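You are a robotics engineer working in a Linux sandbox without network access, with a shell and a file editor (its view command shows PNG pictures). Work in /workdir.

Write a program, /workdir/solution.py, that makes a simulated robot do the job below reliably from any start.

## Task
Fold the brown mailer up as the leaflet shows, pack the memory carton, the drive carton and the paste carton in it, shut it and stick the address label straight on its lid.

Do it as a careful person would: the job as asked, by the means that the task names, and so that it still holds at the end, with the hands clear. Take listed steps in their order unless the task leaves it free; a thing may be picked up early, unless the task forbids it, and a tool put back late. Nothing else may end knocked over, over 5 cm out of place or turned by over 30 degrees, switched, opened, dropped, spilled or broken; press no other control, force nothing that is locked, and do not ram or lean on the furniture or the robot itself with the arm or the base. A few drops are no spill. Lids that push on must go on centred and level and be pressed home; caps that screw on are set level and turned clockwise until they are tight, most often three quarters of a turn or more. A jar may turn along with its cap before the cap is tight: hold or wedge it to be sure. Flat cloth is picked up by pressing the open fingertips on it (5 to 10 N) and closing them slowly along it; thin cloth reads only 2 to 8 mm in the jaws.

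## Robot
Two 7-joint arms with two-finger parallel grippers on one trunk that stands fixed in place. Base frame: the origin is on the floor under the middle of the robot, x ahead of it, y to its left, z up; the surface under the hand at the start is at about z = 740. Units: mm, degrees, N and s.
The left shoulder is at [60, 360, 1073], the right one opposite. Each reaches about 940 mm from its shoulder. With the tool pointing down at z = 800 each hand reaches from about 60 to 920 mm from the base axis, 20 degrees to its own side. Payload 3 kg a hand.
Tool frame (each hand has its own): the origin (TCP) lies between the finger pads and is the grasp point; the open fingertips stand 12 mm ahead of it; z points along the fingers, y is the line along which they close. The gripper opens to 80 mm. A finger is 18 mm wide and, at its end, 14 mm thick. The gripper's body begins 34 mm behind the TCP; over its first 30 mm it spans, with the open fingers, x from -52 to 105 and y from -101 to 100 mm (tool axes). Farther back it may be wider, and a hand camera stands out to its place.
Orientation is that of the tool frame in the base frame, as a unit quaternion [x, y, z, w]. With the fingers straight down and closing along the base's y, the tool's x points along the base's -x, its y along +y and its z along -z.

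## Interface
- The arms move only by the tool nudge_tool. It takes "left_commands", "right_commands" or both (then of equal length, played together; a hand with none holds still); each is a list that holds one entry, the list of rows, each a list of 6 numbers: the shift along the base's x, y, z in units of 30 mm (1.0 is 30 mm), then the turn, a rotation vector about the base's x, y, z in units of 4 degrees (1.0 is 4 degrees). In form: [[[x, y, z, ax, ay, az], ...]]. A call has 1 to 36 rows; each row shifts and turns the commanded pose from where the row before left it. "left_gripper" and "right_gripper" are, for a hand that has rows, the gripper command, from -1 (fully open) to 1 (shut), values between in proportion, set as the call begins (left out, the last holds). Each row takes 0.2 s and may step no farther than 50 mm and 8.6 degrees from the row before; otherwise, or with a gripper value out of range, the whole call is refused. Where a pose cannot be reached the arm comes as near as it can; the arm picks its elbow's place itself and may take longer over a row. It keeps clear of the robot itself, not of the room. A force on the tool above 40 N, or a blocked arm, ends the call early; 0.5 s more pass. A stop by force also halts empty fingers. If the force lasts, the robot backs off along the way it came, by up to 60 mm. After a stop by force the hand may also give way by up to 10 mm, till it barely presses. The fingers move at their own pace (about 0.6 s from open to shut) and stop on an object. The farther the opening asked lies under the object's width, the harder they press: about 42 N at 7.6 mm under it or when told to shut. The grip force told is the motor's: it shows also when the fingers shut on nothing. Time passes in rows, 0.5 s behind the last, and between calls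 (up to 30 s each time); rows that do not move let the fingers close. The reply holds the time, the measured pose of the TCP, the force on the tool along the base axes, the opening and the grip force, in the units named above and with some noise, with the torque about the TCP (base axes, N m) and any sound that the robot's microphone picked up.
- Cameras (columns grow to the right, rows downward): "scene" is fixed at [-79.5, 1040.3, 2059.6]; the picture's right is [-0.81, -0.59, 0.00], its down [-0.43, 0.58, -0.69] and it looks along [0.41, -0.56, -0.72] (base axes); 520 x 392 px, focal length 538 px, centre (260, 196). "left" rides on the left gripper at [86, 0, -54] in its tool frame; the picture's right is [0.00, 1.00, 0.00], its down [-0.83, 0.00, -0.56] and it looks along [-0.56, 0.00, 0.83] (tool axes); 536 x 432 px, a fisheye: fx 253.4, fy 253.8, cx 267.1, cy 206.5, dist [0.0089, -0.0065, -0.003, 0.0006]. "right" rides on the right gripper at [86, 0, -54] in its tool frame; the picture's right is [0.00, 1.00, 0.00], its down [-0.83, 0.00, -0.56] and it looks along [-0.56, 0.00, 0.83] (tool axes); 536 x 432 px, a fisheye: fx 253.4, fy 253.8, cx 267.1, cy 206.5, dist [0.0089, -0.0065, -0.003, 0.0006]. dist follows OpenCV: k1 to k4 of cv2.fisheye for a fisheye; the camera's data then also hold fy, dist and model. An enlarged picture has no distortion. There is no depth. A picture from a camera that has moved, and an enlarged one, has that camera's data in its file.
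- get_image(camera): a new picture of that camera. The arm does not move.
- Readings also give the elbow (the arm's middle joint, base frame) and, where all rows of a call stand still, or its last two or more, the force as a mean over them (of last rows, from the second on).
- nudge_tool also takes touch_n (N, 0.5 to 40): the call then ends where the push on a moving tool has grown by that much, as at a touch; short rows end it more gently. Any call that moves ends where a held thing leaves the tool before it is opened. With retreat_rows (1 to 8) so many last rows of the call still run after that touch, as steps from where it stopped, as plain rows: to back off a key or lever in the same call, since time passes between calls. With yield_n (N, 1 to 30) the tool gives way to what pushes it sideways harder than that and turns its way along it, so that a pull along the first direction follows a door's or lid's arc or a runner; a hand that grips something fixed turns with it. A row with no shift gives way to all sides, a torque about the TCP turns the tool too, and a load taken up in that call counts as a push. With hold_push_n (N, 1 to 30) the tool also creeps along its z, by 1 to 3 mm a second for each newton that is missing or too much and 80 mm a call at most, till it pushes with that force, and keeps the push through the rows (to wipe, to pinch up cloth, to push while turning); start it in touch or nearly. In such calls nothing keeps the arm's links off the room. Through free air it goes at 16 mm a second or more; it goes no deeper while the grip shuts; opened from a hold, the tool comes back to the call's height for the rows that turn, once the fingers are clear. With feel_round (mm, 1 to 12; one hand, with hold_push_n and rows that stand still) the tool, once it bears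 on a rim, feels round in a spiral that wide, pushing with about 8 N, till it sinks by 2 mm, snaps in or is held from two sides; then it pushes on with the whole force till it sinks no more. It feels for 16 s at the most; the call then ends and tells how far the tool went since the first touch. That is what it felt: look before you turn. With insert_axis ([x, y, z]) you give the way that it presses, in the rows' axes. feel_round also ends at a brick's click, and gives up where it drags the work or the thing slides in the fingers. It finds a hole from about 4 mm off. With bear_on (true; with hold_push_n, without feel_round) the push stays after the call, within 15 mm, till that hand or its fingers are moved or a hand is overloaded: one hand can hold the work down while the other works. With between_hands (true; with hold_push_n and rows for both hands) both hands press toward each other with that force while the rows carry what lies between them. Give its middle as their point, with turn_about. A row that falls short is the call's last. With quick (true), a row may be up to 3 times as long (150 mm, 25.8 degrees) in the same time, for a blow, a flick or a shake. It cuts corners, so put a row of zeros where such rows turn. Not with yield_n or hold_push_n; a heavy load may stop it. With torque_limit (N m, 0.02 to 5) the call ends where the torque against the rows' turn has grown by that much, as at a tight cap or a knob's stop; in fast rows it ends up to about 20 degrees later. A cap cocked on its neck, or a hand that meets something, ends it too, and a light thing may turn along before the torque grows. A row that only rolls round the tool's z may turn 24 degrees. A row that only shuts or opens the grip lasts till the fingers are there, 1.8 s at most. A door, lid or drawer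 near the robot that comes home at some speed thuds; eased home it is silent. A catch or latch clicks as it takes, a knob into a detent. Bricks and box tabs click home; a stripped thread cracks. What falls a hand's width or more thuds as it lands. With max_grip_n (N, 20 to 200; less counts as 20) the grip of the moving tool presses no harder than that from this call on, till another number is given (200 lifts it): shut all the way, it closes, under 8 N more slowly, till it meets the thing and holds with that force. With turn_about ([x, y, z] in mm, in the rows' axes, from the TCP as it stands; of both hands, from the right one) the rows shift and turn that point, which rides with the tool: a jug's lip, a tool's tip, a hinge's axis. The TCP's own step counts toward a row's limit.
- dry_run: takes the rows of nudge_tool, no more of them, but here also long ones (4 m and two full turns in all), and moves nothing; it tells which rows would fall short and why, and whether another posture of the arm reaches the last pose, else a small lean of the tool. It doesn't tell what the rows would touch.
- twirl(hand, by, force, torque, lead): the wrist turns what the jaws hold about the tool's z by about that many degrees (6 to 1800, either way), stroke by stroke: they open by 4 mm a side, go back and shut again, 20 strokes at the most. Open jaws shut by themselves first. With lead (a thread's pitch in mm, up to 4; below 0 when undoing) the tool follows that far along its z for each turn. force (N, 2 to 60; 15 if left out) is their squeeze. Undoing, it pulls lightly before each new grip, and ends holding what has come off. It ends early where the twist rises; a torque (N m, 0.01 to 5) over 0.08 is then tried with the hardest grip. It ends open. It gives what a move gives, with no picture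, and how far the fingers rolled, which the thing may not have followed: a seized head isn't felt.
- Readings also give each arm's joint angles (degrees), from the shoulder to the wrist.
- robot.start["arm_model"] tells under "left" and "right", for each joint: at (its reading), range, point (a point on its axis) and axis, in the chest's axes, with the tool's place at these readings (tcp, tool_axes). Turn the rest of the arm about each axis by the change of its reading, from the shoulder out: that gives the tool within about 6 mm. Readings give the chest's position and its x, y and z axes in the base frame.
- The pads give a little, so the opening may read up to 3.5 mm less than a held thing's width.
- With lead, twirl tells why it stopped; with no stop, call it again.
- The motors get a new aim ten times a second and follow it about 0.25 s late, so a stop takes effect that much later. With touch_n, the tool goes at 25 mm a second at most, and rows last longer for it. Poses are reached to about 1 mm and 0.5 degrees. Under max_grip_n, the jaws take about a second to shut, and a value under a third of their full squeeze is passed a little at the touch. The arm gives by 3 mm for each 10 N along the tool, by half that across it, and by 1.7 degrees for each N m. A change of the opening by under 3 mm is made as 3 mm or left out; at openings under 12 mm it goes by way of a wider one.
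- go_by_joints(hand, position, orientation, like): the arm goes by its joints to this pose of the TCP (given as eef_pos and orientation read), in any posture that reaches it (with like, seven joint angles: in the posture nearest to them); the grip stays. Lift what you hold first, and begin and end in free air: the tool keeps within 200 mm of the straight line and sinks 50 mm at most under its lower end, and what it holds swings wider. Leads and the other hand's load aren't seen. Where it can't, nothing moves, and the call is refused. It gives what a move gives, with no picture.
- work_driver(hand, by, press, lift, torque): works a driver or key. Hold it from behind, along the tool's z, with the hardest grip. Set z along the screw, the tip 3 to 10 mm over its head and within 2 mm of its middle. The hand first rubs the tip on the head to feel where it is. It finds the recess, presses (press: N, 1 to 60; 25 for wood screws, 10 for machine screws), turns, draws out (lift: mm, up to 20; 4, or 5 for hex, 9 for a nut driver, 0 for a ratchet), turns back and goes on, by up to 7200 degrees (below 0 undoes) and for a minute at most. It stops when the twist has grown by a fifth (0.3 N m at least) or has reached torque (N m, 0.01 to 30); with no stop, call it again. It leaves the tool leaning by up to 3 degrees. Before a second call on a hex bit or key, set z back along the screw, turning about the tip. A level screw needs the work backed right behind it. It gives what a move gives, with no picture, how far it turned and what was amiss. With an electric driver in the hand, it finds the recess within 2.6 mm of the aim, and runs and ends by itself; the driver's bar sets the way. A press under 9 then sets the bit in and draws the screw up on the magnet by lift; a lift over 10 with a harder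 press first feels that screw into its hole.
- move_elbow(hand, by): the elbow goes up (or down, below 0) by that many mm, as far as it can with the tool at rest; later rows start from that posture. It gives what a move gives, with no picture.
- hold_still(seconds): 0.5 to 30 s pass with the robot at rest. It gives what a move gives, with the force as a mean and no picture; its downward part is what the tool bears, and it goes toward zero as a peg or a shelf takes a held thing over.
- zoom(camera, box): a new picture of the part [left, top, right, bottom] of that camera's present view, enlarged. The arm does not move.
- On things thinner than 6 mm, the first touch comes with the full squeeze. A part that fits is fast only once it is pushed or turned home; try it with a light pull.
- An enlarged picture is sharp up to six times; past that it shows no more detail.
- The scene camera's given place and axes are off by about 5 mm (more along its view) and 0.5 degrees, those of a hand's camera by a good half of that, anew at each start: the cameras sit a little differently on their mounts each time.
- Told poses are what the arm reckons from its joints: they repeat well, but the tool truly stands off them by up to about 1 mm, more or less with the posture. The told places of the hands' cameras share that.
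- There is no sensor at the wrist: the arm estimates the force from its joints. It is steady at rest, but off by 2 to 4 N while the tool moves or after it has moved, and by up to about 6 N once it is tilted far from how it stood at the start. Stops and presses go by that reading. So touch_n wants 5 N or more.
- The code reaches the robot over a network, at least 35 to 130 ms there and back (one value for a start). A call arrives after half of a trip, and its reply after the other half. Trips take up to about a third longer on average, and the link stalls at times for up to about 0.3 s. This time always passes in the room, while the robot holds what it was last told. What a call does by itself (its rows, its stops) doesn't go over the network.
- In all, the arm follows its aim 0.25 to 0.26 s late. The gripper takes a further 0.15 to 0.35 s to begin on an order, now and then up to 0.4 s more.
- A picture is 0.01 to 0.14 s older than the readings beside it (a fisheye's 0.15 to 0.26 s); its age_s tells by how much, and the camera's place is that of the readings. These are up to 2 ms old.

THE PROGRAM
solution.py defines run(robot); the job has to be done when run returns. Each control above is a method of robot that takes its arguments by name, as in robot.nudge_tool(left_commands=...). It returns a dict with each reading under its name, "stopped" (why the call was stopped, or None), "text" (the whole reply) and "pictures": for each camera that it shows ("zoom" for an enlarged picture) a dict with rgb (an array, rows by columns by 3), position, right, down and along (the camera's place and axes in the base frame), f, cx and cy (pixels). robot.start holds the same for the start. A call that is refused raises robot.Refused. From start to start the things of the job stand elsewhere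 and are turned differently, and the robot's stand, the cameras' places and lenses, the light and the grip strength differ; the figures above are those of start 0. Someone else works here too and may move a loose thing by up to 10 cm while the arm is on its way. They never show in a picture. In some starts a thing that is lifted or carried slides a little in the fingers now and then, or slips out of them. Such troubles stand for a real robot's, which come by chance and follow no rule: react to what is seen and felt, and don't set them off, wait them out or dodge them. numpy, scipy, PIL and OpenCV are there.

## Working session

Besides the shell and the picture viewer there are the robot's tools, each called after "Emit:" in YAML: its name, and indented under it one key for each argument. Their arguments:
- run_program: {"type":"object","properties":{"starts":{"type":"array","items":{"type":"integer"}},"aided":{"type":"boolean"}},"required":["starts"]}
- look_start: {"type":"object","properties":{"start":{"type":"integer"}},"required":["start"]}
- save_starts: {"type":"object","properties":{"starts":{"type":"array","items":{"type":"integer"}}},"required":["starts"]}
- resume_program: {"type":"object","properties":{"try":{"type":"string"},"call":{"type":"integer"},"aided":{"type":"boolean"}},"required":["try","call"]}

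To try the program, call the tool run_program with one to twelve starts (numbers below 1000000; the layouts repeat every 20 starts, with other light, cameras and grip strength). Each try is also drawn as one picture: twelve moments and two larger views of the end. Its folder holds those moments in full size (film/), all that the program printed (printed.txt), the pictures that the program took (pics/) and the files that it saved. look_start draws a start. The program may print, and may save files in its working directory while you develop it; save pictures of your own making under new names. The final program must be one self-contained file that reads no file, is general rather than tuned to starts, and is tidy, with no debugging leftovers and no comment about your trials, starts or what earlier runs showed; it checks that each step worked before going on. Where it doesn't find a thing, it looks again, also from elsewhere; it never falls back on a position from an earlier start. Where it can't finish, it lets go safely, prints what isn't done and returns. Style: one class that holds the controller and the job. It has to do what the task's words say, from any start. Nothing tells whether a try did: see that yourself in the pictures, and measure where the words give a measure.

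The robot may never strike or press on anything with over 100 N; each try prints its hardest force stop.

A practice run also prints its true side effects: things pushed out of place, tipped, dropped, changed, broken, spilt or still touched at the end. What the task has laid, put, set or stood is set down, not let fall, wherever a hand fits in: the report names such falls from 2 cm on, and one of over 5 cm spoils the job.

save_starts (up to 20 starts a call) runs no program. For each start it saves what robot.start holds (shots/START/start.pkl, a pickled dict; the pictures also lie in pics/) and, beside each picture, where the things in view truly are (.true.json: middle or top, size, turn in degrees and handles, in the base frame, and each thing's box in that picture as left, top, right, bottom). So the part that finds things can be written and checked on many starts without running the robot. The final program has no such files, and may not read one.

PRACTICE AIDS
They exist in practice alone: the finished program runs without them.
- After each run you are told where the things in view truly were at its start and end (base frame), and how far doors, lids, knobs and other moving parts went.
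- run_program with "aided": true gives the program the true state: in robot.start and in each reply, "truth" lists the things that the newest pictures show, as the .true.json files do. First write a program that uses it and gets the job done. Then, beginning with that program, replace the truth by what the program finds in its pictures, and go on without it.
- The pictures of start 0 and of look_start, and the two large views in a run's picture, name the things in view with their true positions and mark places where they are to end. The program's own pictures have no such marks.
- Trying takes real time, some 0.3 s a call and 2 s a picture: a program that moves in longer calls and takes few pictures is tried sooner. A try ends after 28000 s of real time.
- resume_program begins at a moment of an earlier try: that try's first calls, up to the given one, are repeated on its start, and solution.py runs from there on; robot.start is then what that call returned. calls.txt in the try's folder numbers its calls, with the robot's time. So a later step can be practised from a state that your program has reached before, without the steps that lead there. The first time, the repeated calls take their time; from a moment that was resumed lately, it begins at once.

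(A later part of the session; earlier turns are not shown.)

```bash
cd /workdir; cat dev/lib.py; cat dev/steps.py; cat dev/e14.py
```

```text
import numpy as np, json, pickle
from PIL import Image
from scipy.spatial.transform import Rotation as Rot, Slerp
np.set_printoptions(precision=1, suppress=True, linewidth=200)
L,Rr='left','right'
def V(*a): return np.array(a,float)
def unit(v): v=np.asarray(v,float); return v/np.linalg.norm(v)
def rot(axis,deg): return Rot.from_rotvec(unit(axis)*np.radians(deg)).as_matrix()
X,Y,Z=np.eye(3)
DOWN=np.array([[-1,0,0],[0,1,0],[0,0,-1.]])
def frame(z,x):
    z=unit(z); x=unit(np.asarray(x,float)-z*np.dot(x,z)); return np.column_stack([x,np.cross(z,x),z])
class Dev:
    def __init__(s,robot):
        s.robot=robot; s.r=robot.start; s.T={}; s.n=0; s.moved=(L,Rr)
        s.upd(robot.start)
        s.cmd={h:s.pose(h) for h in (L,Rr)}
    def upd(s,r):
        if 'left_eef_pos' in r: s.r=r
        t=r.get('truth')
        if t:
            for x in (t['things'] if isinstance(t,dict) else t): s.T[x['name'].replace('brown mailer ','')]=x
            s.last=[x['name'].replace('brown mailer ','') for x in (t['things'] if isinstance(t,dict) else t)]
        return r
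    def pose(s,h): return np.array(s.r[h+'_eef_pos'],float), Rot.from_quat(s.r[h+'_orientation']).as_matrix()
    def F(s,h): return np.array(s.r[h+'_contact_force'])
    def ang(s):
        ab=lambda n:''.join(w[0] for w in n.split()).upper()
        m=s.T['brown mailer']
        return ' '.join(f"{ab(n)}={s.T[n]['now']:.0f}" for n in sorted(s.last) if 'now' in s.T[n] and abs(s.T[n]['now'])>1.6)+f" | M {[int(c) for c in m['centre']]} {m['yaw']:.0f} t{m['tilt']}"
    def log(s,tag=''):
        f=lambda a,n=1:','.join(f'{x:.{n}f}' for x in a)
        print(f"[{s.n}] {tag} t{s.r['time']:.0f}", *[f"{h[0]}({f(s.loc(h))}) F({f(s.M.T@s.F(h),0)}) w{s.r[h+'_grip_width']:.0f}" for h in s.moved], s.ang() if s.T else '', (s.r['stopped'] or '')[:70], s.extra()[-110:])
    def path(s,left=None,right=None,step=25,turn=6,grip=None,tag='',**kw):
        """lists of (p,R) waypoints, equal length for both hands"""
        W={h:w for h,w in ((L,left),(Rr,right)) if w is not None}
        n=len(next(iter(W.values()))); s.moved=tuple(W)
        rows={h:[] for h in W}; cur={h:s.cmd[h] for h in W}
        for i in range(n):
            d={h:(W[h][i][0]-cur[h][0],Rot.from_matrix(W[h][i][1]@cur[h][1].T).as_rotvec(degrees=True)) for h in W}
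            k=max(1,*[int(np.ceil(max(np.linalg.norm(a)/step,np.linalg.norm(b)/turn)-1e-6)) for a,b in d.values()])
            for h in W:
                rows[h]+=[list(d[h][0]/k/30)+list(d[h][1]/k/4)]*k; cur[h]=W[h][i]
        N=len(next(iter(rows.values())))
        for i in range(0,N,36):
            a={h+'_commands':[rows[h][i:i+36]] for h in W}
            for h,g in (grip or {}).items(): a[h+'_gripper']=float(np.clip(1-g/40,-1,1))
            s.upd(s.robot.nudge_tool(**a,**kw)); s.n+=1
            if s.r['stopped']:
                if not tag: print('  STOP',s.n,s.r['stopped'][:80])
                break
        for h in W:
            p,R=s.pose(h); err=np.linalg.norm(p-cur[h][0]); short=s.extra(); f=np.linalg.norm(s.F(h))
            ea=Rot.from_matrix(R@cur[h][1].T).magnitude()*57.3
            lost=err>2.5+.4*max(f-3,0) or (f<5 and ea>2)
            s.cmd[h]=(p,R) if s.r['stopped'] or short or lost else cur[h]
            if not s.r['stopped'] and (short or lost): print('  !!',s.n,h,'err',round(err,1),round(ea,1),short[-90:])
            if short and 'would meet' in short or 'at its end' in short: s.log('short'); raise SystemExit
        if tag: s.log(tag)
        return s.r
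    def go(s,left=None,right=None,**kw):
        return s.path([left] if left is not None else None,[right] if right is not None else None,**kw)
    def pic(s,cam,name=None,box=None):
        r=s.robot.zoom(camera=cam,box=[float(b) for b in box]) if box is not None else s.robot.get_image(camera=cam)
        s.n+=1; s.upd(r); p=next(iter(r['pictures'].values()))
        if name:
            Image.fromarray(np.asarray(p['rgb']).astype(np.uint8)).save(name+'.png'); pickle.dump(p,open(name+'.pkl','wb'))
        return p
    def scene_zoom(s,P,half,name):
        if not hasattr(s,'scene'): s.scene=s.robot.start.get('pictures',{}).get('scene') or s.pic('scene')
        c=s.scene
        d=np.array(P)-c['position']; z=d@c['along']; u=c['cx']+c['f']*(d@c['right'])/z; v=c['cy']+c['f']*(d@c['down'])/z; w=c['f']*half/z
        return s.pic('scene',name,[max(0,u-w),max(0,v-w*.75),min(520,u+w),min(392,v+w*.75)])
    def mailer(s):
        m=s.T['brown mailer']; s.O=V(m['centre'][0],m['centre'][1],740); s.M=rot(Z,m['yaw']+90)
    def dry(s,h,W):
        cur=s.cmd[h]; rows=[]
        for p,R in W:
            rows.append(list((p-cur[0])/30)+list(Rot.from_matrix(R@cur[1].T).as_rotvec(degrees=True)/4)); cur=(p,R)
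        return s.robot.dry_run(**{h+'_commands':[rows]})
    def flat(s):
        N={'brown mailer':(0,0),'lid':(179.5,0),'tuck flap':(265,0),'left inner wall':(0,206.7),'right inner wall':(0,-206.7),'left outer wall':(0,132),'right outer wall':(0,-132),'back wall':(90.5,0),'left wall top':(0,169.7),'right wall top':(0,-169.7)}
        k=[n for n in N if n in s.T]; a=np.array([complex(*N[n]) for n in k]); b=np.array([complex(*s.T[n]['centre'][:2]) for n in k])
        r=np.sum((b-b.mean())*np.conj(a-a.mean())); r/=abs(r); o=b.mean()-r*a.mean()
        s.O=V(o.real,o.imag,740); s.M=rot(Z,np.degrees(np.angle(r))); print('flat',s.O,np.degrees(np.angle(r)))
    def wait(s,t): s.upd(s.robot.hold_still(seconds=t)); s.n+=1
    def P(s,u,v,z): return s.O+s.M@V(u,v,z)
    def tool(s,xdir,tilt=0,zdir=None):
        """tool pointing down, camera side toward xdir (mailer frame); tilt leans the hand toward the camera side"""
        x=s.M@V(*xdir); x=unit(x); z=-Z*np.cos(np.radians(tilt))-x*np.sin(np.radians(tilt))
        return frame(z,x)
    def shift(s,h,d,**kw):
        p,R=s.cmd[h]; return s.go(**{h:(p+np.asarray(d,float),R)},**kw)
    def loc(s,h): return s.M.T@(s.pose(h)[0]-s.O)
    def extra(s):
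        keep=[l for l in s.r['text'].split('\n') if not any(l.startswith(k) for k in ('time','left_','right_','chest','left joints','right joints'))]
        return ' / '.join(k for k in keep if not k.startswith(("stopped","stops so far")))[:400]
    def bear(s,h,n=15):
        s.upd(s.robot.nudge_tool(**{h+'_commands':[[[0]*6]*5]},hold_push_n=n,bear_on=True)); s.n+=1; s.cmd[h]=s.pose(h); s.moved=(h,); s.log('bear')
    def feel(s,h,d,force,step=1.5,far=20):
        d=unit(d); f0=s.F(h)
        for i in range(int(far/step)):
            s.shift(h,d*step)
            if -(s.F(h)-f0)@d>force: return True
        return False

    def p(s,h,W,**kw): return s.path(**{h:W},**kw)
def r2(a,x,y):
    t=np.radians(a); return V(x*np.cos(t)-y*np.sin(t),x*np.sin(t)+y*np.cos(t))
HAND={1:L,-1:Rr}
TH=1.35
def fw_pose(d,sd,a,r=57,v=65,lean=15):
    """hand on side sd gripping the front wall standing at angle a"""
    E=r2(a,r,0); return d.P(-56.5-E[0],sd*v,TH+E[1]), rot(d.M@Y,a-90)@d.tool((0,sd,0),lean)
def chain_edge(a,rel,depth):
    I=V(98,TH)+r2(a,68.3,0)+r2(a+rel/2,6.8,0); ab=a+rel
    return I+(r2(ab,67.4,-TH)-V(0,depth) if ab<90 else r2(ab,67.4-depth,-TH))
def jaw(d,sd,g,v,z,lean,u=0):
    """body along v; (v,z) is the outer finger's pad edge"""
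    c=V(v,z)+r2(90-lean,12,g/2); return d.P(u,sd*c[0],c[1]),rot(d.M@X,-sd*lean)@d.tool((-1,0,0))
def iw_pt(a,b,rho):
    return V(98,TH)+r2(a,68.3,0)+r2(a+(b-a)*.75,6.8,0)+r2(b,rho,-TH)
def hold_iw(d,sd,a,b,rho):
    c=V(98,TH)+r2(a,68.3,0)+r2(a+(b-a)*.75,6.8,0)+r2(b,rho,0)
    return d.P(0,sd*c[0],c[1]),rot(d.M@X,-sd*(90-b))@d.tool((-1,0,0))
def pin(d,h,u,v,lean=0,sd=1,over=7):
    R=d.tool((0,sd,0),lean); low=2.7+9*np.sin(np.radians(lean))
    return lambda z:(d.P(u,v,low+(z if z else -over))-12*R[:,2],R)
def walls(d):
    H,W=L,Rr; RW=d.tool((0,-1,0)); v=-55
    def fw(a,r,below=0):
        E=r2(a,r,-TH); R=d.tool((0,-1,0),np.interp(a,[30,90],[0,10])); return d.P(-56.5-E[0]-14,v,TH+E[1]-below)-12*R[:,2],R
    A=pin(d,H,64,58,10); B=pin(d,H,160,58,10); C=pin(d,H,0,190)
    d.go(**{H:A(80),W:(d.P(-150,v-20,100),RW)},grip={W:0,H:66},step=48,turn=8.5)
    d.go(**{H:A(4),W:(d.P(-150,v,17),RW)},step=25); d.p(H,[A(0)],step=4,tag='pinA')
    d.p(W,[fw(0,73,-.7),fw(0,61,-.7)],step=4,tag='press')
    for S in ((4,8,12,16,20),range(25,61,5),range(65,111,5)):
        d.p(W,[fw(a,np.interp(a,[0,20,50,70,100],[61,62,65.5,66,60])) for a in S],step=8,tag=f'a{S[-1]}')
    d.wait(3)
    d.p(W,[fw(a,66,8) for a in (95,80,65,50,44)],step=25,tag='rest')
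    d.p(H,[A(14),B(14),B(4)],step=25); d.p(H,[B(0)],step=4,tag='pinB')
    d.p(W,[fw(a,np.interp(a,[70,100],[69,60]),np.interp(a,[70,100],[8,0])) for a in range(50,131,8)]+[fw(134,60)],step=12,tag='134')
    d.wait(4)
    d.p(W,[fw(a,60) for a in (120,100,80,65)]+[fw(65,100)],step=25,tag='rest')
    def wing(a,r,below=0):
        E=r2(a,r,-TH); return d.P(191,-87-E[0]-9,TH+E[1]+12-below),RW
    d.p(W,[(d.P(-100,-150,110),RW),(d.P(191,-166,70),RW),(d.P(191,-166,17),RW)],step=45,turn=8.5)
    d.p(W,[wing(0,65,.2),wing(0,55.5,.2)],step=4,tag='press')
    for S in ((4,8,12,16,20),range(25,106,5)):
        d.p(W,[wing(a,np.interp(a,[0,40,70,100],[55.5,56.5,57.5,57])) for a in S],step=8,tag=f'w{S[-1]}')
    d.p(W,[wing(105,75),wing(70,100)],step=25,tag='free')
    d.p(H,[B(20),(d.P(100,190,90),C(0)[1]),C(60),C(4)],step=40,turn=8.5); d.p(H,[C(0)],step=4,tag='pinC')
def lift_back(d):
    W=Rr
    d.p(W,[hold_wing(d,0,62,0,95)],grip={W:44},step=40,turn=8.5)
    d.p(W,[hold_wing(d,0,62)],step=20,tag='in')
    d.p(W,[hold_wing(d,0,62)],grip={W:0},tag='grasp')
    wf=lambda a:np.interp(a,[0,100],[62,0])
    for A in ((5,10,15,20),(28,36,44,52,60),(68,76,84,92,100),(108,116,124,130,135)):
        d.p(W,[hold_wing(d,a,wf(a),bend=min(8,a/2)) for a in A],step=25,turn=8.5,tag=f'c{A[-1]}')
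    d.wait(4)
    d.scene_zoom(d.P(0,0,60),260,'c0')
    d.p(W,[hold_wing(d,a,0) for a in range(126,77,-8)],step=25,turn=8.5,tag='back')
    d.p(W,[hold_wing(d,78,0)],grip={W:30})
    d.p(W,[hold_wing(d,78,0,0,100)],step=25,tag='off')
    d.p(W,[(d.P(20,-230,190),d.tool((0,-1,0),0))],step=40,turn=8.5)
def grab_front(d,sd):
    H=HAND[sd]
    d.p(H,[fw_pose(d,sd,80,115)],grip={H:44},step=45,turn=8.5)
    d.p(H,[fw_pose(d,sd,80)],step=25)
    d.p(H,[fw_pose(d,sd,80)],grip={H:0})
    d.p(H,[fw_pose(d,sd,a) for a in (85,90)],tag='upright')
def ears(d,sd):
    W=HAND[sd]; RW=d.tool((-1,0,0))
    def front(e,z=45,rho=30):
        t=np.radians(e); o=TH+9*abs(np.cos(t))+15*abs(np.sin(t))
        return d.P(-56.5+rho*np.sin(t)-o*np.cos(t),sd*(95+rho*np.cos(t)+o*np.sin(t)),z+12),RW
    def back(e,out=0,up=0):
        t=np.radians(e); yaw=min(max(e,0),90); k=np.radians(e-yaw)
        o=TH+16*abs(np.cos(k))+9*abs(np.sin(k)); rho=np.interp(e,[40,90],[40,30])+out
        u0=np.interp(e,[-20,0,20,60,90,130],[70,66,58,58,66,72])
        R=d.tool((-np.sin(np.radians(yaw)),sd*np.cos(np.radians(yaw)),0),np.interp(e,[25,80],[28,0]))
        tip=d.P(u0-rho*np.sin(t)+o*np.cos(t),sd*(95+rho*np.cos(t)+o*np.sin(t)),np.interp(e,[40,90],[34,42])+up)
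        return tip-12*R[:,2],R
    d.p(W,[back(-15,55,50),back(-15,30),back(-15)],grip={W:0},step=40,turn=8.5,tag='behind')
    for A in ((0,10,20,30),(40,50,60),(70,80,90),(100,110,120,132)):
        d.p(W,[back(e) for e in A],step=15,turn=8.5,tag=f'b{A[-1]}')
    d.wait(4)
    d.p(W,[back(110),back(90),(d.P(25,sd*135,54),RW),(d.P(10,sd*150,112),RW)],step=30,tag='rest')
    d.p(W,[front(-20,100),front(-20)],step=35)
    d.p(W,[front(e) for e in range(0,131,13)],step=20,tag='ear130')
    d.wait(4)
    d.p(W,[front(110),front(90),front(60),front(50),front(50,100)],step=30,tag='rest')
def hold_wing(d,a,w,phi=0,rho=47,cam=-1,sd=-1,bend=0):
    e0=V(np.cos(np.radians(a)),0,np.sin(np.radians(a))); a=a+bend; e1=V(np.cos(np.radians(a)),0,np.sin(np.radians(a))); n=V(-e1[2],0,e1[0])
    wd=np.cos(np.radians(w))*sd*Y+np.sin(np.radians(w))*n
    p=V(56.5,sd*87.5,TH)+68*e0+66*e1+rho*wd; c,s=np.cos(np.radians(phi)),np.sin(np.radians(phi))
    return d.P(*p),d.M@frame(-(c*wd+s*e1),cam*(c*e1-s*wd))
def run(robot):
    d=Dev(robot); d.flat()
    try:
        walls(d); lift_back(d)
        d.shift(L,V(0,0,80),step=40); d.mailer(); grab_front(d,-1)
        ears(d,1)
        d.scene_zoom(d.P(0,0,60),200,'c1')
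    except SystemExit: pass
```

```bash
cd /workdir; cat dev/e12.py; cat dev/e9.py; cat dev/mk.sh dev/show.sh dev/mont.py; ls dev runs
```

```text
def hold_iw(d,sd,a,b,rho):
    c=V(98,TH)+r2(a,68.3,0)+r2(a+(b-a)*.75,6.8,0)+r2(b,rho,0)
    return d.P(0,sd*c[0],c[1]),rot(d.M@X,-sd*(90-b))@d.tool((-1,0,0))
def run(robot):
    d=Dev(robot); d.mailer(); sd=1; W,H=HAND[sd],HAND[-sd]
    J=lambda *a:jaw(d,sd,*a); G=lambda a,b:hold_iw(d,sd,a,b,52)
    d.p(W,[G(2,68)]*3,grip={W:20},step=10,tag='fork')
    d.p(W,[G(2,68)]*3,grip={W:0},step=10,tag='grasp')
    for A in (((12,74),(24,80),(35,86)),((50,95),(60,99),(70,103)),((80,107),(91,110))):
        d.p(W,[G(a,b) for a,b in A],step=12,tag=f'carry{A[-1]}')
    d.upd(robot.hold_still(seconds=4))
    d.scene_zoom(d.P(-20,70,50),110,'a0')
    d.p(W,[G(75,100),G(60,88),G(52,82)],step=15,tag='back')
    d.p(W,[G(52,82)]*3,grip={W:58},tag='open')
    d.p(W,[hold_iw(d,sd,52,82,100)],step=25,tag='rest')
    d.p(W,[J(58,240,120,35),J(58,215,50,45)],step=30)
    d.p(W,[J(58,150,38,45)],step=12,tag='s1')
    d.p(W,[J(58,124,44,42),J(58,112,49,30)],step=10,tag='s2')
    d.p(W,[J(58,104,52,20)],step=10,tag='s3')
    d.scene_zoom(d.P(-20,70,50),110,'a1')
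    d.p(W,[J(40,103,48,10)],grip={W:40},step=8,tag='s4')
    d.p(W,[J(40,101,38,3)],step=8,tag='s5')
    d.p(W,[J(24,101,35,0)],grip={W:24},step=8,tag='s6')
    d.pic(W,'a2')
    d.p(W,[J(10,99.6,34,0)]*4,grip={W:0},tag='pinch')
    d.pic(W,'a3')
    d.p(W,[d.cmd[W]]*4,grip={W:50},tag='open')
    d.p(H,[d.cmd[H]]*4,grip={H:50},tag='openH')
    d.shift(W,V(0,0,90),tag='up')
    d.pic(W,'a4'); d.scene_zoom(d.P(-20,70,50),110,'a5')
def run(robot):
    d=Dev(robot); d.mailer(); sd=1; W,H=HAND[sd],HAND[-sd]
    RW=d.tool((-1,0,0))
    d.go(**{W:(d.P(0,192,110),d.cmd[W][1]),H:(d.P(-110,0,130),d.cmd[H][1])},step=40)
    d.go(**{W:(d.P(-95,150,120),RW),H:fw_pose(d,-sd,77,110)},grip={H:40,W:0},step=45,turn=8)
    d.p(H,[fw_pose(d,-sd,77)],step=20)
    d.p(H,[fw_pose(d,-sd,77)]*4,grip={H:0},tag='grasp')
    d.p(H,[fw_pose(d,-sd,a) for a in (83,90)],tag='upright')
    def ear(e,z=45,rho=30):
        t=np.radians(e); o=TH+9*abs(np.cos(t))+15*abs(np.sin(t))
        return d.P(-56.5+rho*np.sin(t)-o*np.cos(t),sd*(95+rho*np.cos(t)+o*np.sin(t)),z+12),RW
    d.p(W,[ear(-20,100),ear(-20)],step=30)
    d.p(W,[ear(e) for e in range(0,131,13)],step=20,tag='ear130')
    d.upd(robot.hold_still(seconds=5))
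    d.p(W,[ear(110),ear(90),ear(60),ear(50),ear(50,100)],step=30,tag='rest')
    tcp=lambda E,g,u=0:(d.P(u,sd*(E[0]+14+g/2),E[1]+12),RW)
    d.p(W,[tcp(V(248,100),0),tcp(V(248,5),0)],step=40)
    arc=lambda a,r:tcp(V(169.7,TH)+r2(a,r,-TH)-V(0,.2*(a==0)),0)
    d.p(W,[arc(0,77),arc(0,67)],step=4,tag='press')
    d.p(W,[arc(a,67.5) for a in range(5,81,5)],step=8,tag='lift80')
    d.p(W,[arc(80,85),arc(45,95)],step=20,tag='free')
    d.p(W,[tcp(V(246,60),80),tcp(V(246,12),80)],grip={W:80},step=20)
    for A in (((5,25),(20,32),(32,42),(45,50)),((60,56),(75,62),(90,70)),((90,80),(90,90))):
        d.p(W,[tcp(chain_edge(a,rel,15),80) for a,rel in A],step=15,tag=f'roll{A[-1]}')
    d.scene_zoom(d.P(-20,70,50),130,'a0')
    d.p(W,[(d.P(0,sd*94.6,70),RW)],step=8,tag='down1')
    d.p(W,[(d.P(0,sd*94.6,45),RW)],step=8,tag='down2')
    d.pic(W,'a1')
    for g in (50,30,18):
        d.p(W,[d.cmd[W]]*3,grip={W:g},tag=f'pinch{g}')
    d.p(W,[d.cmd[W]]*4,grip={W:0},tag='pinch0')
    d.pic(W,'a2')
    d.p(W,[d.cmd[W]]*4,grip={W:50},tag='open')
    d.p(H,[d.cmd[H]]*4,grip={H:50},tag='openH')
    d.shift(W,V(0,0,90),tag='up')
    d.pic(W,'a3'); d.scene_zoom(d.P(-20,70,50),130,'a4')
#!/bin/bash
cd /workdir/dev; cat lib.py steps.py $1 > ../solution.py
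#!/bin/bash
cat $(ls -d /workdir/runs/* | tail -1)/printed.txt | cut -c1-${1:-170}
import sys,glob,os
from PIL import Image, ImageDraw
# mont.py rundir cols scale names...
d=sys.argv[1]
if d=='last': d=sorted(glob.glob('/workdir/runs/*'))[-1]
elif not os.path.isdir(d): d=glob.glob(f'/workdir/runs/{d}*')[0]
cols=int(sys.argv[2]); sc=float(sys.argv[3])
fs=[]
for n in sys.argv[4:]: fs+=sorted(glob.glob(f'{d}/{n}.png'))
ims=[Image.open(f).convert('RGB') for f in fs]
w=int(max(i.size[0] for i in ims)*sc); h=int(max(i.size[1] for i in ims)*sc)
M=Image.new('RGB',(w*cols,h*((len(ims)+cols-1)//cols)))
for k,i in enumerate(ims):
    i=i.resize((int(i.size[0]*sc),int(i.size[1]*sc)),Image.LANCZOS); ImageDraw.Draw(i).text((3,3),os.path.basename(fs[k])[:-4],fill=(255,255,0))
    M.paste(i,((k%cols)*w,(k//cols)*h))
M.save('/tmp/z.png'); print(d,len(ims))
dev:
blank_ortho.png
e1.py
e10.py
e11.py
e12.py
e13.py
e14.py
e15.py
e2.py
e3.py
e4.py
e5.py
e6.py
e7.py
e8.py
e9.py
lib.py
maps.py
mk.sh
mont.py
show.sh
steps.py
vis.py

runs:
002_start14
003_start5
004_start14
005_start14
006_start5
007_start5
008_start5
009_start5
010_start5
011_start11
012_start14
013_start14
014_start14
015_start14
016_start14
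017_start14
018_start14
019_start14
020_start14
021_start14
022_start11
023_start11
024_start11
025_start11
026_start11
027_start11
```

View /workdir/start0/pics/000_scene.png

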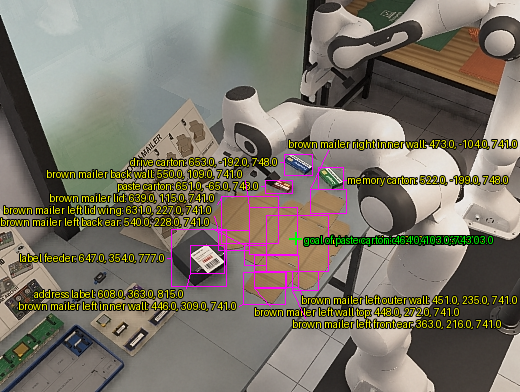

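View /workdir/dev/blank_ortho.png

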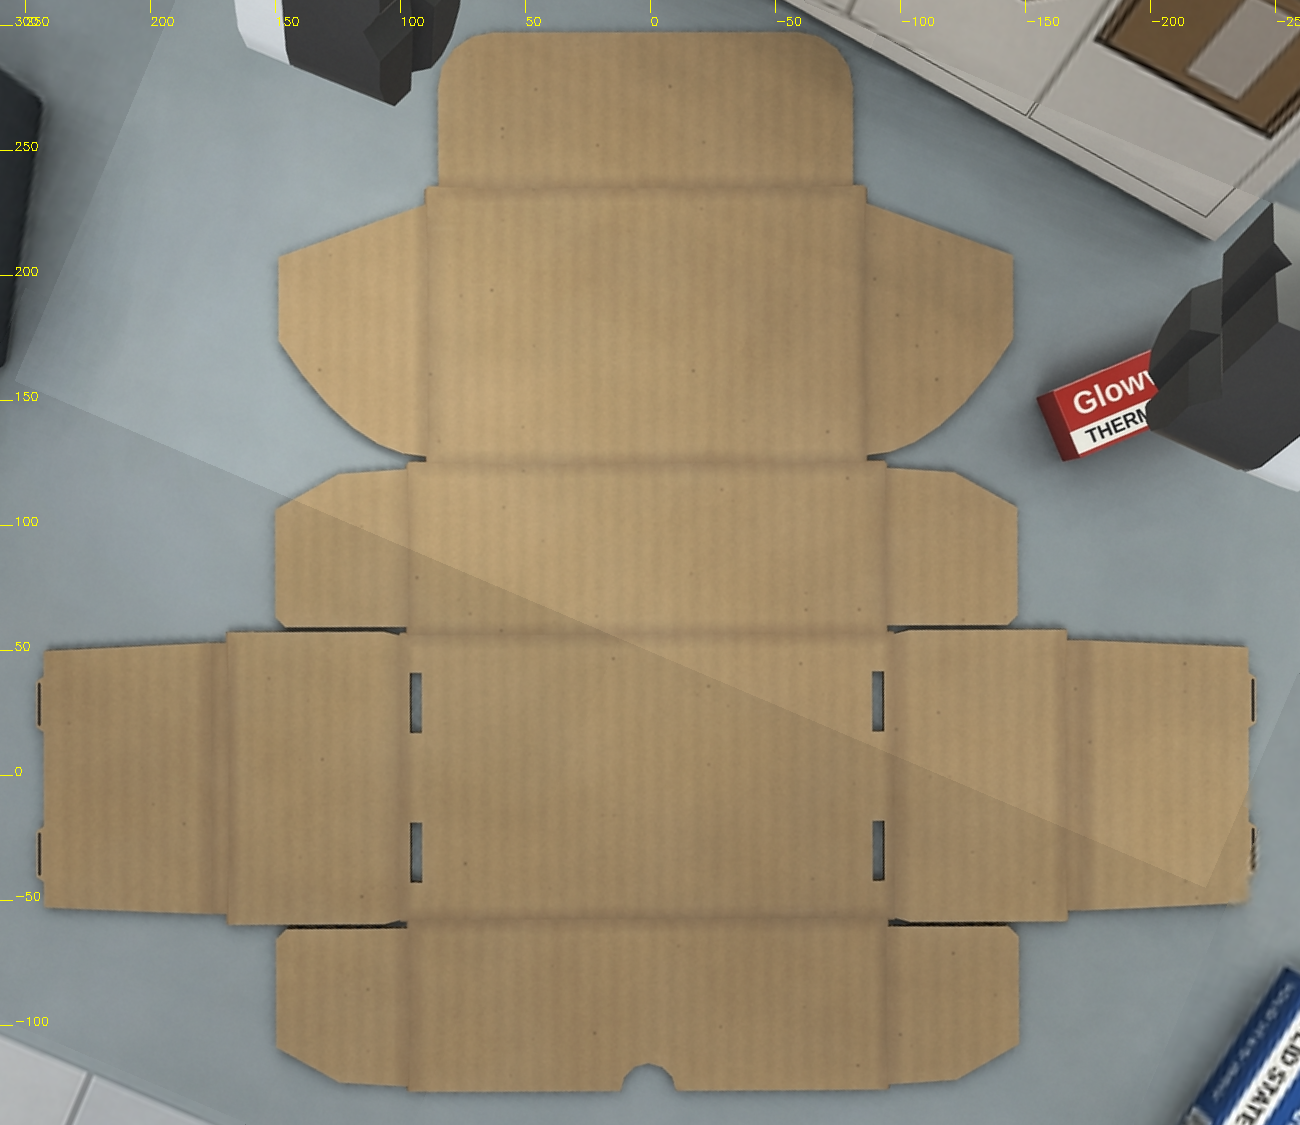

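```bash
cd /workdir; cat dev/e15.py; cat dev/maps.py dev/vis.py; cat runs/027_start11/printed.txt | cut -c1-170; cat dev/e7.py; python3 -c "
import json
t=json.load(open('shots/11/pics/000_scene.true.json'))
print(json.dumps(t)[:5000])"
```

```text
def run(robot):
    d=Dev(robot)
    for cam in (-1,1):
      for phi in (0,30):
        for x,y in ((350,-100),(350,100),(450,0),(450,170),(555,100),(555,-50)):
            d.O=V(x,y,740); d.M=np.eye(3)
            W=[(d.P(190,-130,150),d.tool((0,-1,0))),hold_wing(d,0,68,0,90,cam)]+[hold_wing(d,a,np.interp(a,[0,100],[68,0]),np.interp(a,[50,120],[0,phi]),47,cam) for a in range(0,136,15)]
            r=d.dry(Rr,W); print(cam,phi,x,y,r['text'][:230].replace('\n',' / '))
import pickle,json,numpy as np,cv2,sys
from PIL import Image,ImageDraw
def proj(c,P):
    d=P-np.array(c['position']); x=d@np.array(c['right']); y=d@np.array(c['down']); z=d@np.array(c['along'])
    if c.get('dist') is not None and len(c.get('dist',[])):
        r=np.hypot(x,y)+1e-9; t=np.arctan2(r,z); k=c['dist']; td=t*(1+k[0]*t**2+k[1]*t**4+k[2]*t**6+k[3]*t**8)
        return c['cx']+c['f']*td*x/r, c['cy']+c['fy']*td*y/r
    return c['cx']+c['f']*x/z,c['cy']+c['f']*y/z
S=[int(a) for a in sys.argv[2:]]; cam=sys.argv[1]
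sc=2.6; W,H=int(1200/sc),int(900/sc)
M=Image.new('RGB',(W*3,H*((len(S)+2)//3)))
for k,s in enumerate(S):
    st=pickle.load(open(f'/workdir/shots/{s}/start.pkl','rb'))
    ys,xs=np.meshgrid(650-np.arange(W)*sc,1100-np.arange(H)*sc)
    P=np.stack([xs,ys,np.full_like(xs,740)],-1)
    def warp(n):
        c=st['pictures'][n]; u,v=proj(c,P)
        return cv2.remap(np.asarray(c['rgb']).astype(np.uint8),u.astype(np.float32),v.astype(np.float32),cv2.INTER_LINEAR)
    im=warp(cam) if cam!='hands' else np.where((ys>0)[...,None],warp('left'),warp('right'))
    im=Image.fromarray(im); d=ImageDraw.Draw(im)
    for x in range(200,1101,100): d.text((0,(1100-x)/sc-5),str(x),fill=(255,255,0))
    for y in range(-500,601,200): d.text(((650-y)/sc-8,H-12),str(y),fill=(255,255,0))
    d.text((W//2,2),str(s),fill=(255,0,0))
    M.paste(im,((k%3)*W,(k//3)*H))
M.save('/tmp/z.png')
import numpy as np, pickle, cv2
from PIL import Image
def project(p,P):
    d=np.asarray(P,float)-np.array(p['position']); x=d@np.array(p['right']); y=d@np.array(p['down']); z=d@np.array(p['along'])
    if p.get('model')=='fisheye':
        r=np.hypot(x,y)+1e-9; t=np.arctan2(r,z); k=p['dist']; t2=t*t
        td=t*(1+t2*(k[0]+t2*(k[1]+t2*(k[2]+t2*k[3]))))
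        return p['cx']+p['f']*td*x/r, p['cy']+p['fy']*td*y/r
    return p['cx']+p['f']*x/z, p['cy']+p.get('fy',p['f'])*y/z
def ortho(p,O,A,B,ra,rb,res):
    a=np.arange(ra[0],ra[1],res); b=np.arange(rb[0],rb[1],res)
    P=O+a[None,:,None]*A+b[:,None,None]*B
    u,v=project(p,P)
    return cv2.remap(np.asarray(p['rgb']).astype(np.uint8),(u-.5).astype(np.float32),(v-.5).astype(np.float32),cv2.INTER_LINEAR)
flat [427.7  92.9 740. ] 10.402880576088176
[3] pinA t7 l(63.9,60.4,16.2) F(-6,3,19) w66  | M [428, 93, 741] -80 t0  
[4] press t8 r(-134.7,-56.3,12.6) F(-8,-4,7) w0  | M [430, 93, 741] -79 t0  
[5] a20 t10 r(-132.1,-56.4,31.2) F(-5,-1,-4) w0 FW=13 | M [430, 93, 743] -79 t1  
[6] a60 t12 r(-104.7,-56.2,69.3) F(1,2,1) w0  | M [431, 93, 741] -79 t0  
[7] a110 t15 r(-51.9,-57.5,69.7) F(0,1,1) w0  | M [431, 93, 741] -79 t0  
[9] rest t20 r(-119.5,-56.3,49.7) F(-1,0,0) w0  | M [431, 93, 741] -79 t0  
[11] pinB t23 l(160.4,59.8,16.3) F(-5,2,17) w66  | M [431, 93, 742] -79 t0  
[12] 134 t26 r(-30.5,-57.7,57.0) F(0,1,0) w0  | M [431, 93, 742] -79 t0  
[14] rest t32 r(-114.6,-56.9,103.1) F(0,-0,3) w0  | M [431, 93, 742] -79 t0  
[16] press t37 r(190.2,-153.4,11.9) F(-1,-5,3) w0  | M [431, 93, 742] -79 t0  
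[17] w20 t38 r(190.2,-150.9,30.1) F(-0,-3,-1) w0 RLW=17 | M [431, 92, 742] -79 t0  
[18] w105 t42 r(190.2,-81.7,68.6) F(2,-1,-0) w0 RLW=20 | M [431, 92, 742] -79 t0  
[19] free t44 r(189.5,-131.3,106.6) F(-0,0,2) w0 RLW=20 | M [431, 92, 742] -79 t0  
[21] pinC t47 l(-0.6,189.9,15.2) F(-7,3,23) w66 RLW=20 | M [431, 92, 742] -79 t0  
[23] in t51 r(189.8,-110.6,42.8) F(2,-1,2) w44 RLW=14 | M [431, 93, 742] -79 t0  
[24] grasp t53 r(189.5,-109.8,42.2) F(1,-1,1) w0 RLW=15 | M [431, 93, 742] -79 t0  
[25] c20 t55 r(161.4,-117.8,87.0) F(1,-2,2) w0 RLW=15 | M [431, 92, 742] -79 t0  
[26] c60 t58 r(96.7,-130.7,127.5) F(-0,-3,2) w0 RLW=15 | M [431, 92, 742] -79 t0  
[27] c100 t61 r(23.5,-135.2,130.3) F(2,-2,1) w0  | M [431, 92, 742] -79 t0  
[28] c135 t62 r(-44.8,-134.3,89.5) F(3,-0,6) w0  | M [431, 92, 742] -79 t0  
[31] back t69 r(83.9,-134.6,131.8) F(1,-3,1) w0 RLW=15 | M [431, 92, 742] -79 t0  
[33] off t72 r(83.4,-188.1,131.6) F(3,1,0) w30 RLW=15 | M [431, 92, 742] -79 t0  
  !! 34 right err 2.7 0.4 
[39] upright t82 r(-58.1,-64.1,59.6) F(1,2,1) w0  | M [431, 93, 742] -79 t0  
[40] behind t84 l(97.6,134.8,44.2) F(-0,1,1) w0  | M [431, 93, 742] -79 t0  
[41] b30 t86 l(50.1,142.9,44.3) F(-0,2,0) w0  | M [431, 93, 742] -79 t0  
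[42] b60 t88 l(33.4,128.7,49.2) F(0,1,-1) w0  | M [431, 93, 742] -79 t0  
[43] b90 t89 l(35.5,112.3,53.6) F(-0,2,-1) w0  | M [431, 93, 742] -79 t0  
[44] b132 t91 l(36.6,88.9,53.1) F(-0,0,-1) w0  | M [431, 93, 742] -79 t0  
[46] rest t97 l(9.5,150.6,112.0) F(-2,2,-1) w0  | M [431, 93, 742] -79 t0  
[48] ear130 t102 l(-21.5,90.2,56.4) F(-1,1,-1) w0  | M [431, 93, 742] -79 t0  
[50] rest t108 l(-46.5,128.5,110.9) F(-2,1,-1) w0  | M [431, 93, 742] -79 t0  
def run(robot):
    d=Dev(robot); d.mailer(); H,W=L,Rr
    RH=d.tool((0,1,0)); RW=d.tool((0,-1,0))
    v=65
    d.go(**{H:(d.P(0,192,70),RH),W:(d.P(-148,v,70),RW)},grip={W:0,H:66},step=45,turn=8)
    d.go(**{H:(d.P(0,192,16),RH),W:(d.P(-148,v,17),RW)},step=20); d.bear(H,30)
    def fw(a,r):
        E=r2(a,r,-TH); return d.P(-56.5-E[0]-14,v,TH+E[1]+12-.2*(a==0)),RW
    d.p(W,[fw(0,76),fw(0,64)],step=4,tag='press')
    for A in ((4,8,12,16,20),(25,30,35,40,45),range(50,91,5),range(95,121,5)):
        d.p(W,[fw(a,np.interp(a,[0,40,70],[64,65,66.5])) for a in A],step=8,tag=f'a{A[-1]}')
    d.p(W,[fw(120,80),fw(110,110)],step=8,tag='free')
    d.upd(robot.hold_still(seconds=5)); d.log('5s')
    v=-112; Ln=219.8-56.5+3
    def bw(a,r):
        E=r2(a,r,-TH); return d.P(56.5+E[0]+14,v,TH+E[1]+12-.2*(a==0)),RW
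    d.p(W,[(d.P(-20,v,130),RW),(d.P(56.5+Ln+22,v,60),RW),(d.P(56.5+Ln+22,v,17),RW)],step=40)
    d.p(W,[bw(0,Ln+7),bw(0,Ln-12)],step=4,tag='press')
    for A in ((2,4,6,8,10),(15,20,25),(30,35,40,45),range(50,71,5),range(75,101,5),range(105,131,5)):
        d.p(W,[bw(a,np.interp(a,[0,30,90],[Ln-12,Ln-11,Ln-7])) for a in A],step=15,tag=f'a{A[-1]}')
    d.scene_zoom(d.P(0,0,60),230,'a0')
    d.p(W,[bw(130,Ln+15)],step=8)
    d.shift(W,d.M@V(0,-80,30),tag='free')
    d.scene_zoom(d.P(0,0,60),230,'a1')
{"time_s": 0.0, "things": [{"name": "brown mailer", "centre": [428.0, 93.0, 741.0], "size": [196.0, 113.0, 3.0], "yaw": -80.0, "tilt": 0, "foot_top_z": [740.0, 743.0], "box": [171, 197, 262, 263]}, {"name": "memory carton", "centre": [384.0, -212.0, 748.0], "size": [85.0, 46.0, 16.0], "yaw": 17.0, "tilt": 0, "foot_top_z": [740.0, 756.0], "box": [225, 311, 282, 362]}, {"name": "brown mailer inside", "top": [431.0, 93.0, 743.0], "size": [152.0, 86.0], "yaw": -80.0}, {"name": "drive carton", "centre": [577.0, -258.0, 748.0], "size": [98.0, 40.0, 16.0], "yaw": 14.0, "tilt": 0, "foot_top_z": [740.0, 756.0], "box": [339, 293, 395, 341]}, {"name": "paste carton", "centre": [723.0, -181.0, 748.0], "size": [90.0, 28.0, 17.0], "yaw": 47.0, "tilt": 0, "foot_top_z": [740.0, 757.0], "box": [395, 244, 414, 284]}, {"name": "address label", "centre": [685.0, 341.0, 815.0], "size": [60.0, 85.0, 0.0], "yaw": -119.0, "tilt": 0, "foot_top_z": [814.0, 816.0], "box": [254, 124, 286, 134]}, {"name": "brown mailer left back ear", "centre": [493.0, 227.0, 741.0], "handles": [[486.0, 245.0, 741.0]], "moves": "turns", "axis": [0.98, 0.18, 0.0], "pivot": [500.0, 202.0, 741.0], "now": 0.0, "shut_open": [90.0, 0.0], "box": [206, 182, 237, 197]}, {"name": "brown mailer back wall", "centre": [517.0, 109.0, 741.0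], "moves": "turns", "axis": [0.18, -0.98, 0.0], "pivot": [483.0, 103.0, 741.0], "now": -0.0, "shut_open": [90.0, 0.0], "box": [215, 189, 286, 240]}, {"name": "brown mailer left outer wall", "centre": [404.0, 223.0, 741.0], "moves": "turns", "axis": [0.98, 0.18, 0.0], "pivot": [410.0, 189.0, 741.0], "now": -0.0, "shut_open": [90.0, 0.0], "box": [158, 184, 214, 214]}, {"name": "brown mailer left lid wing", "centre": [584.0, 235.0, 741.0], "handles": [[590.0, 263.0, 741.0]], "moves": "turns", "axis": [0.98, 0.18, 0.0], "pivot": [587.0, 210.0, 741.0], "now": 0.0, "shut_open": [90.0, 0.0], "box": [239, 170, 273, 190]}, {"name": "brown mailer lid", "centre": [604.0, 125.0, 741.0], "moves": "turns", "axis": [0.18, -0.98, 0.0], "pivot": [550.0, 115.0, 741.0], "now": -0.0, "shut_open": [90.0, 0.0], "box": [241, 176, 322, 226]}, {"name": "brown mailer left wall top", "centre": [397.0, 260.0, 741.0], "moves": "turns", "axis": [0.98, 0.18, 0.0], "pivot": [397.0, 256.0, 741.0], "now": 0.0, "shut_open": [90.0, 0.0], "box": [159, 184, 199, 199]}, {"name": "brown mailer left inner wall", "centre": [390.0, 296.0, 741.0], "handles": [[385.0, 321.0, 741.0]], "moves": "turns", "axis": [0.98, 0.18, 0.0], "pivot": [396.0, 263.0, 741.0], "now": 0.0, "shut_open": [90.0, 0.0], "box": [148, 173, 198, 199]}, {"name": "brown mailer left front ear", "centre": [318.0, 194.0, 741.0], "handles": [[318.0, 214.0, 741.0]], "moves": "turns", "axis": [0.98, 0.18, 0.0], "pivot": [321.0, 169.0, 741.0], "now": -0.0, "shut_open": [90.0, 0.0], "box": [141, 204, 170, 225]}, {"name": "brown mailer front wall", "centre": [339.0, 76.0, 741.0], "moves": "turns", "axis": [-0.18, 0.98, 0.0], "pivot": [372.0, 82.0, 741.0], "now": 0.0, "shut_open": [90.0, 0.0], "box": [144, 214, 214, 276]}, {"name": "brown mailer right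 back ear", "centre": [537.0, -9.0, 741.0], "handles": [[537.0, -29.0, 741.0]], "moves": "turns", "axis": [-0.98, -0.18, 0.0], "pivot": [534.0, 16.0, 741.0], "now": 0.0, "shut_open": [90.0, 0.0], "box": [262, 228, 295, 253]}]}
```

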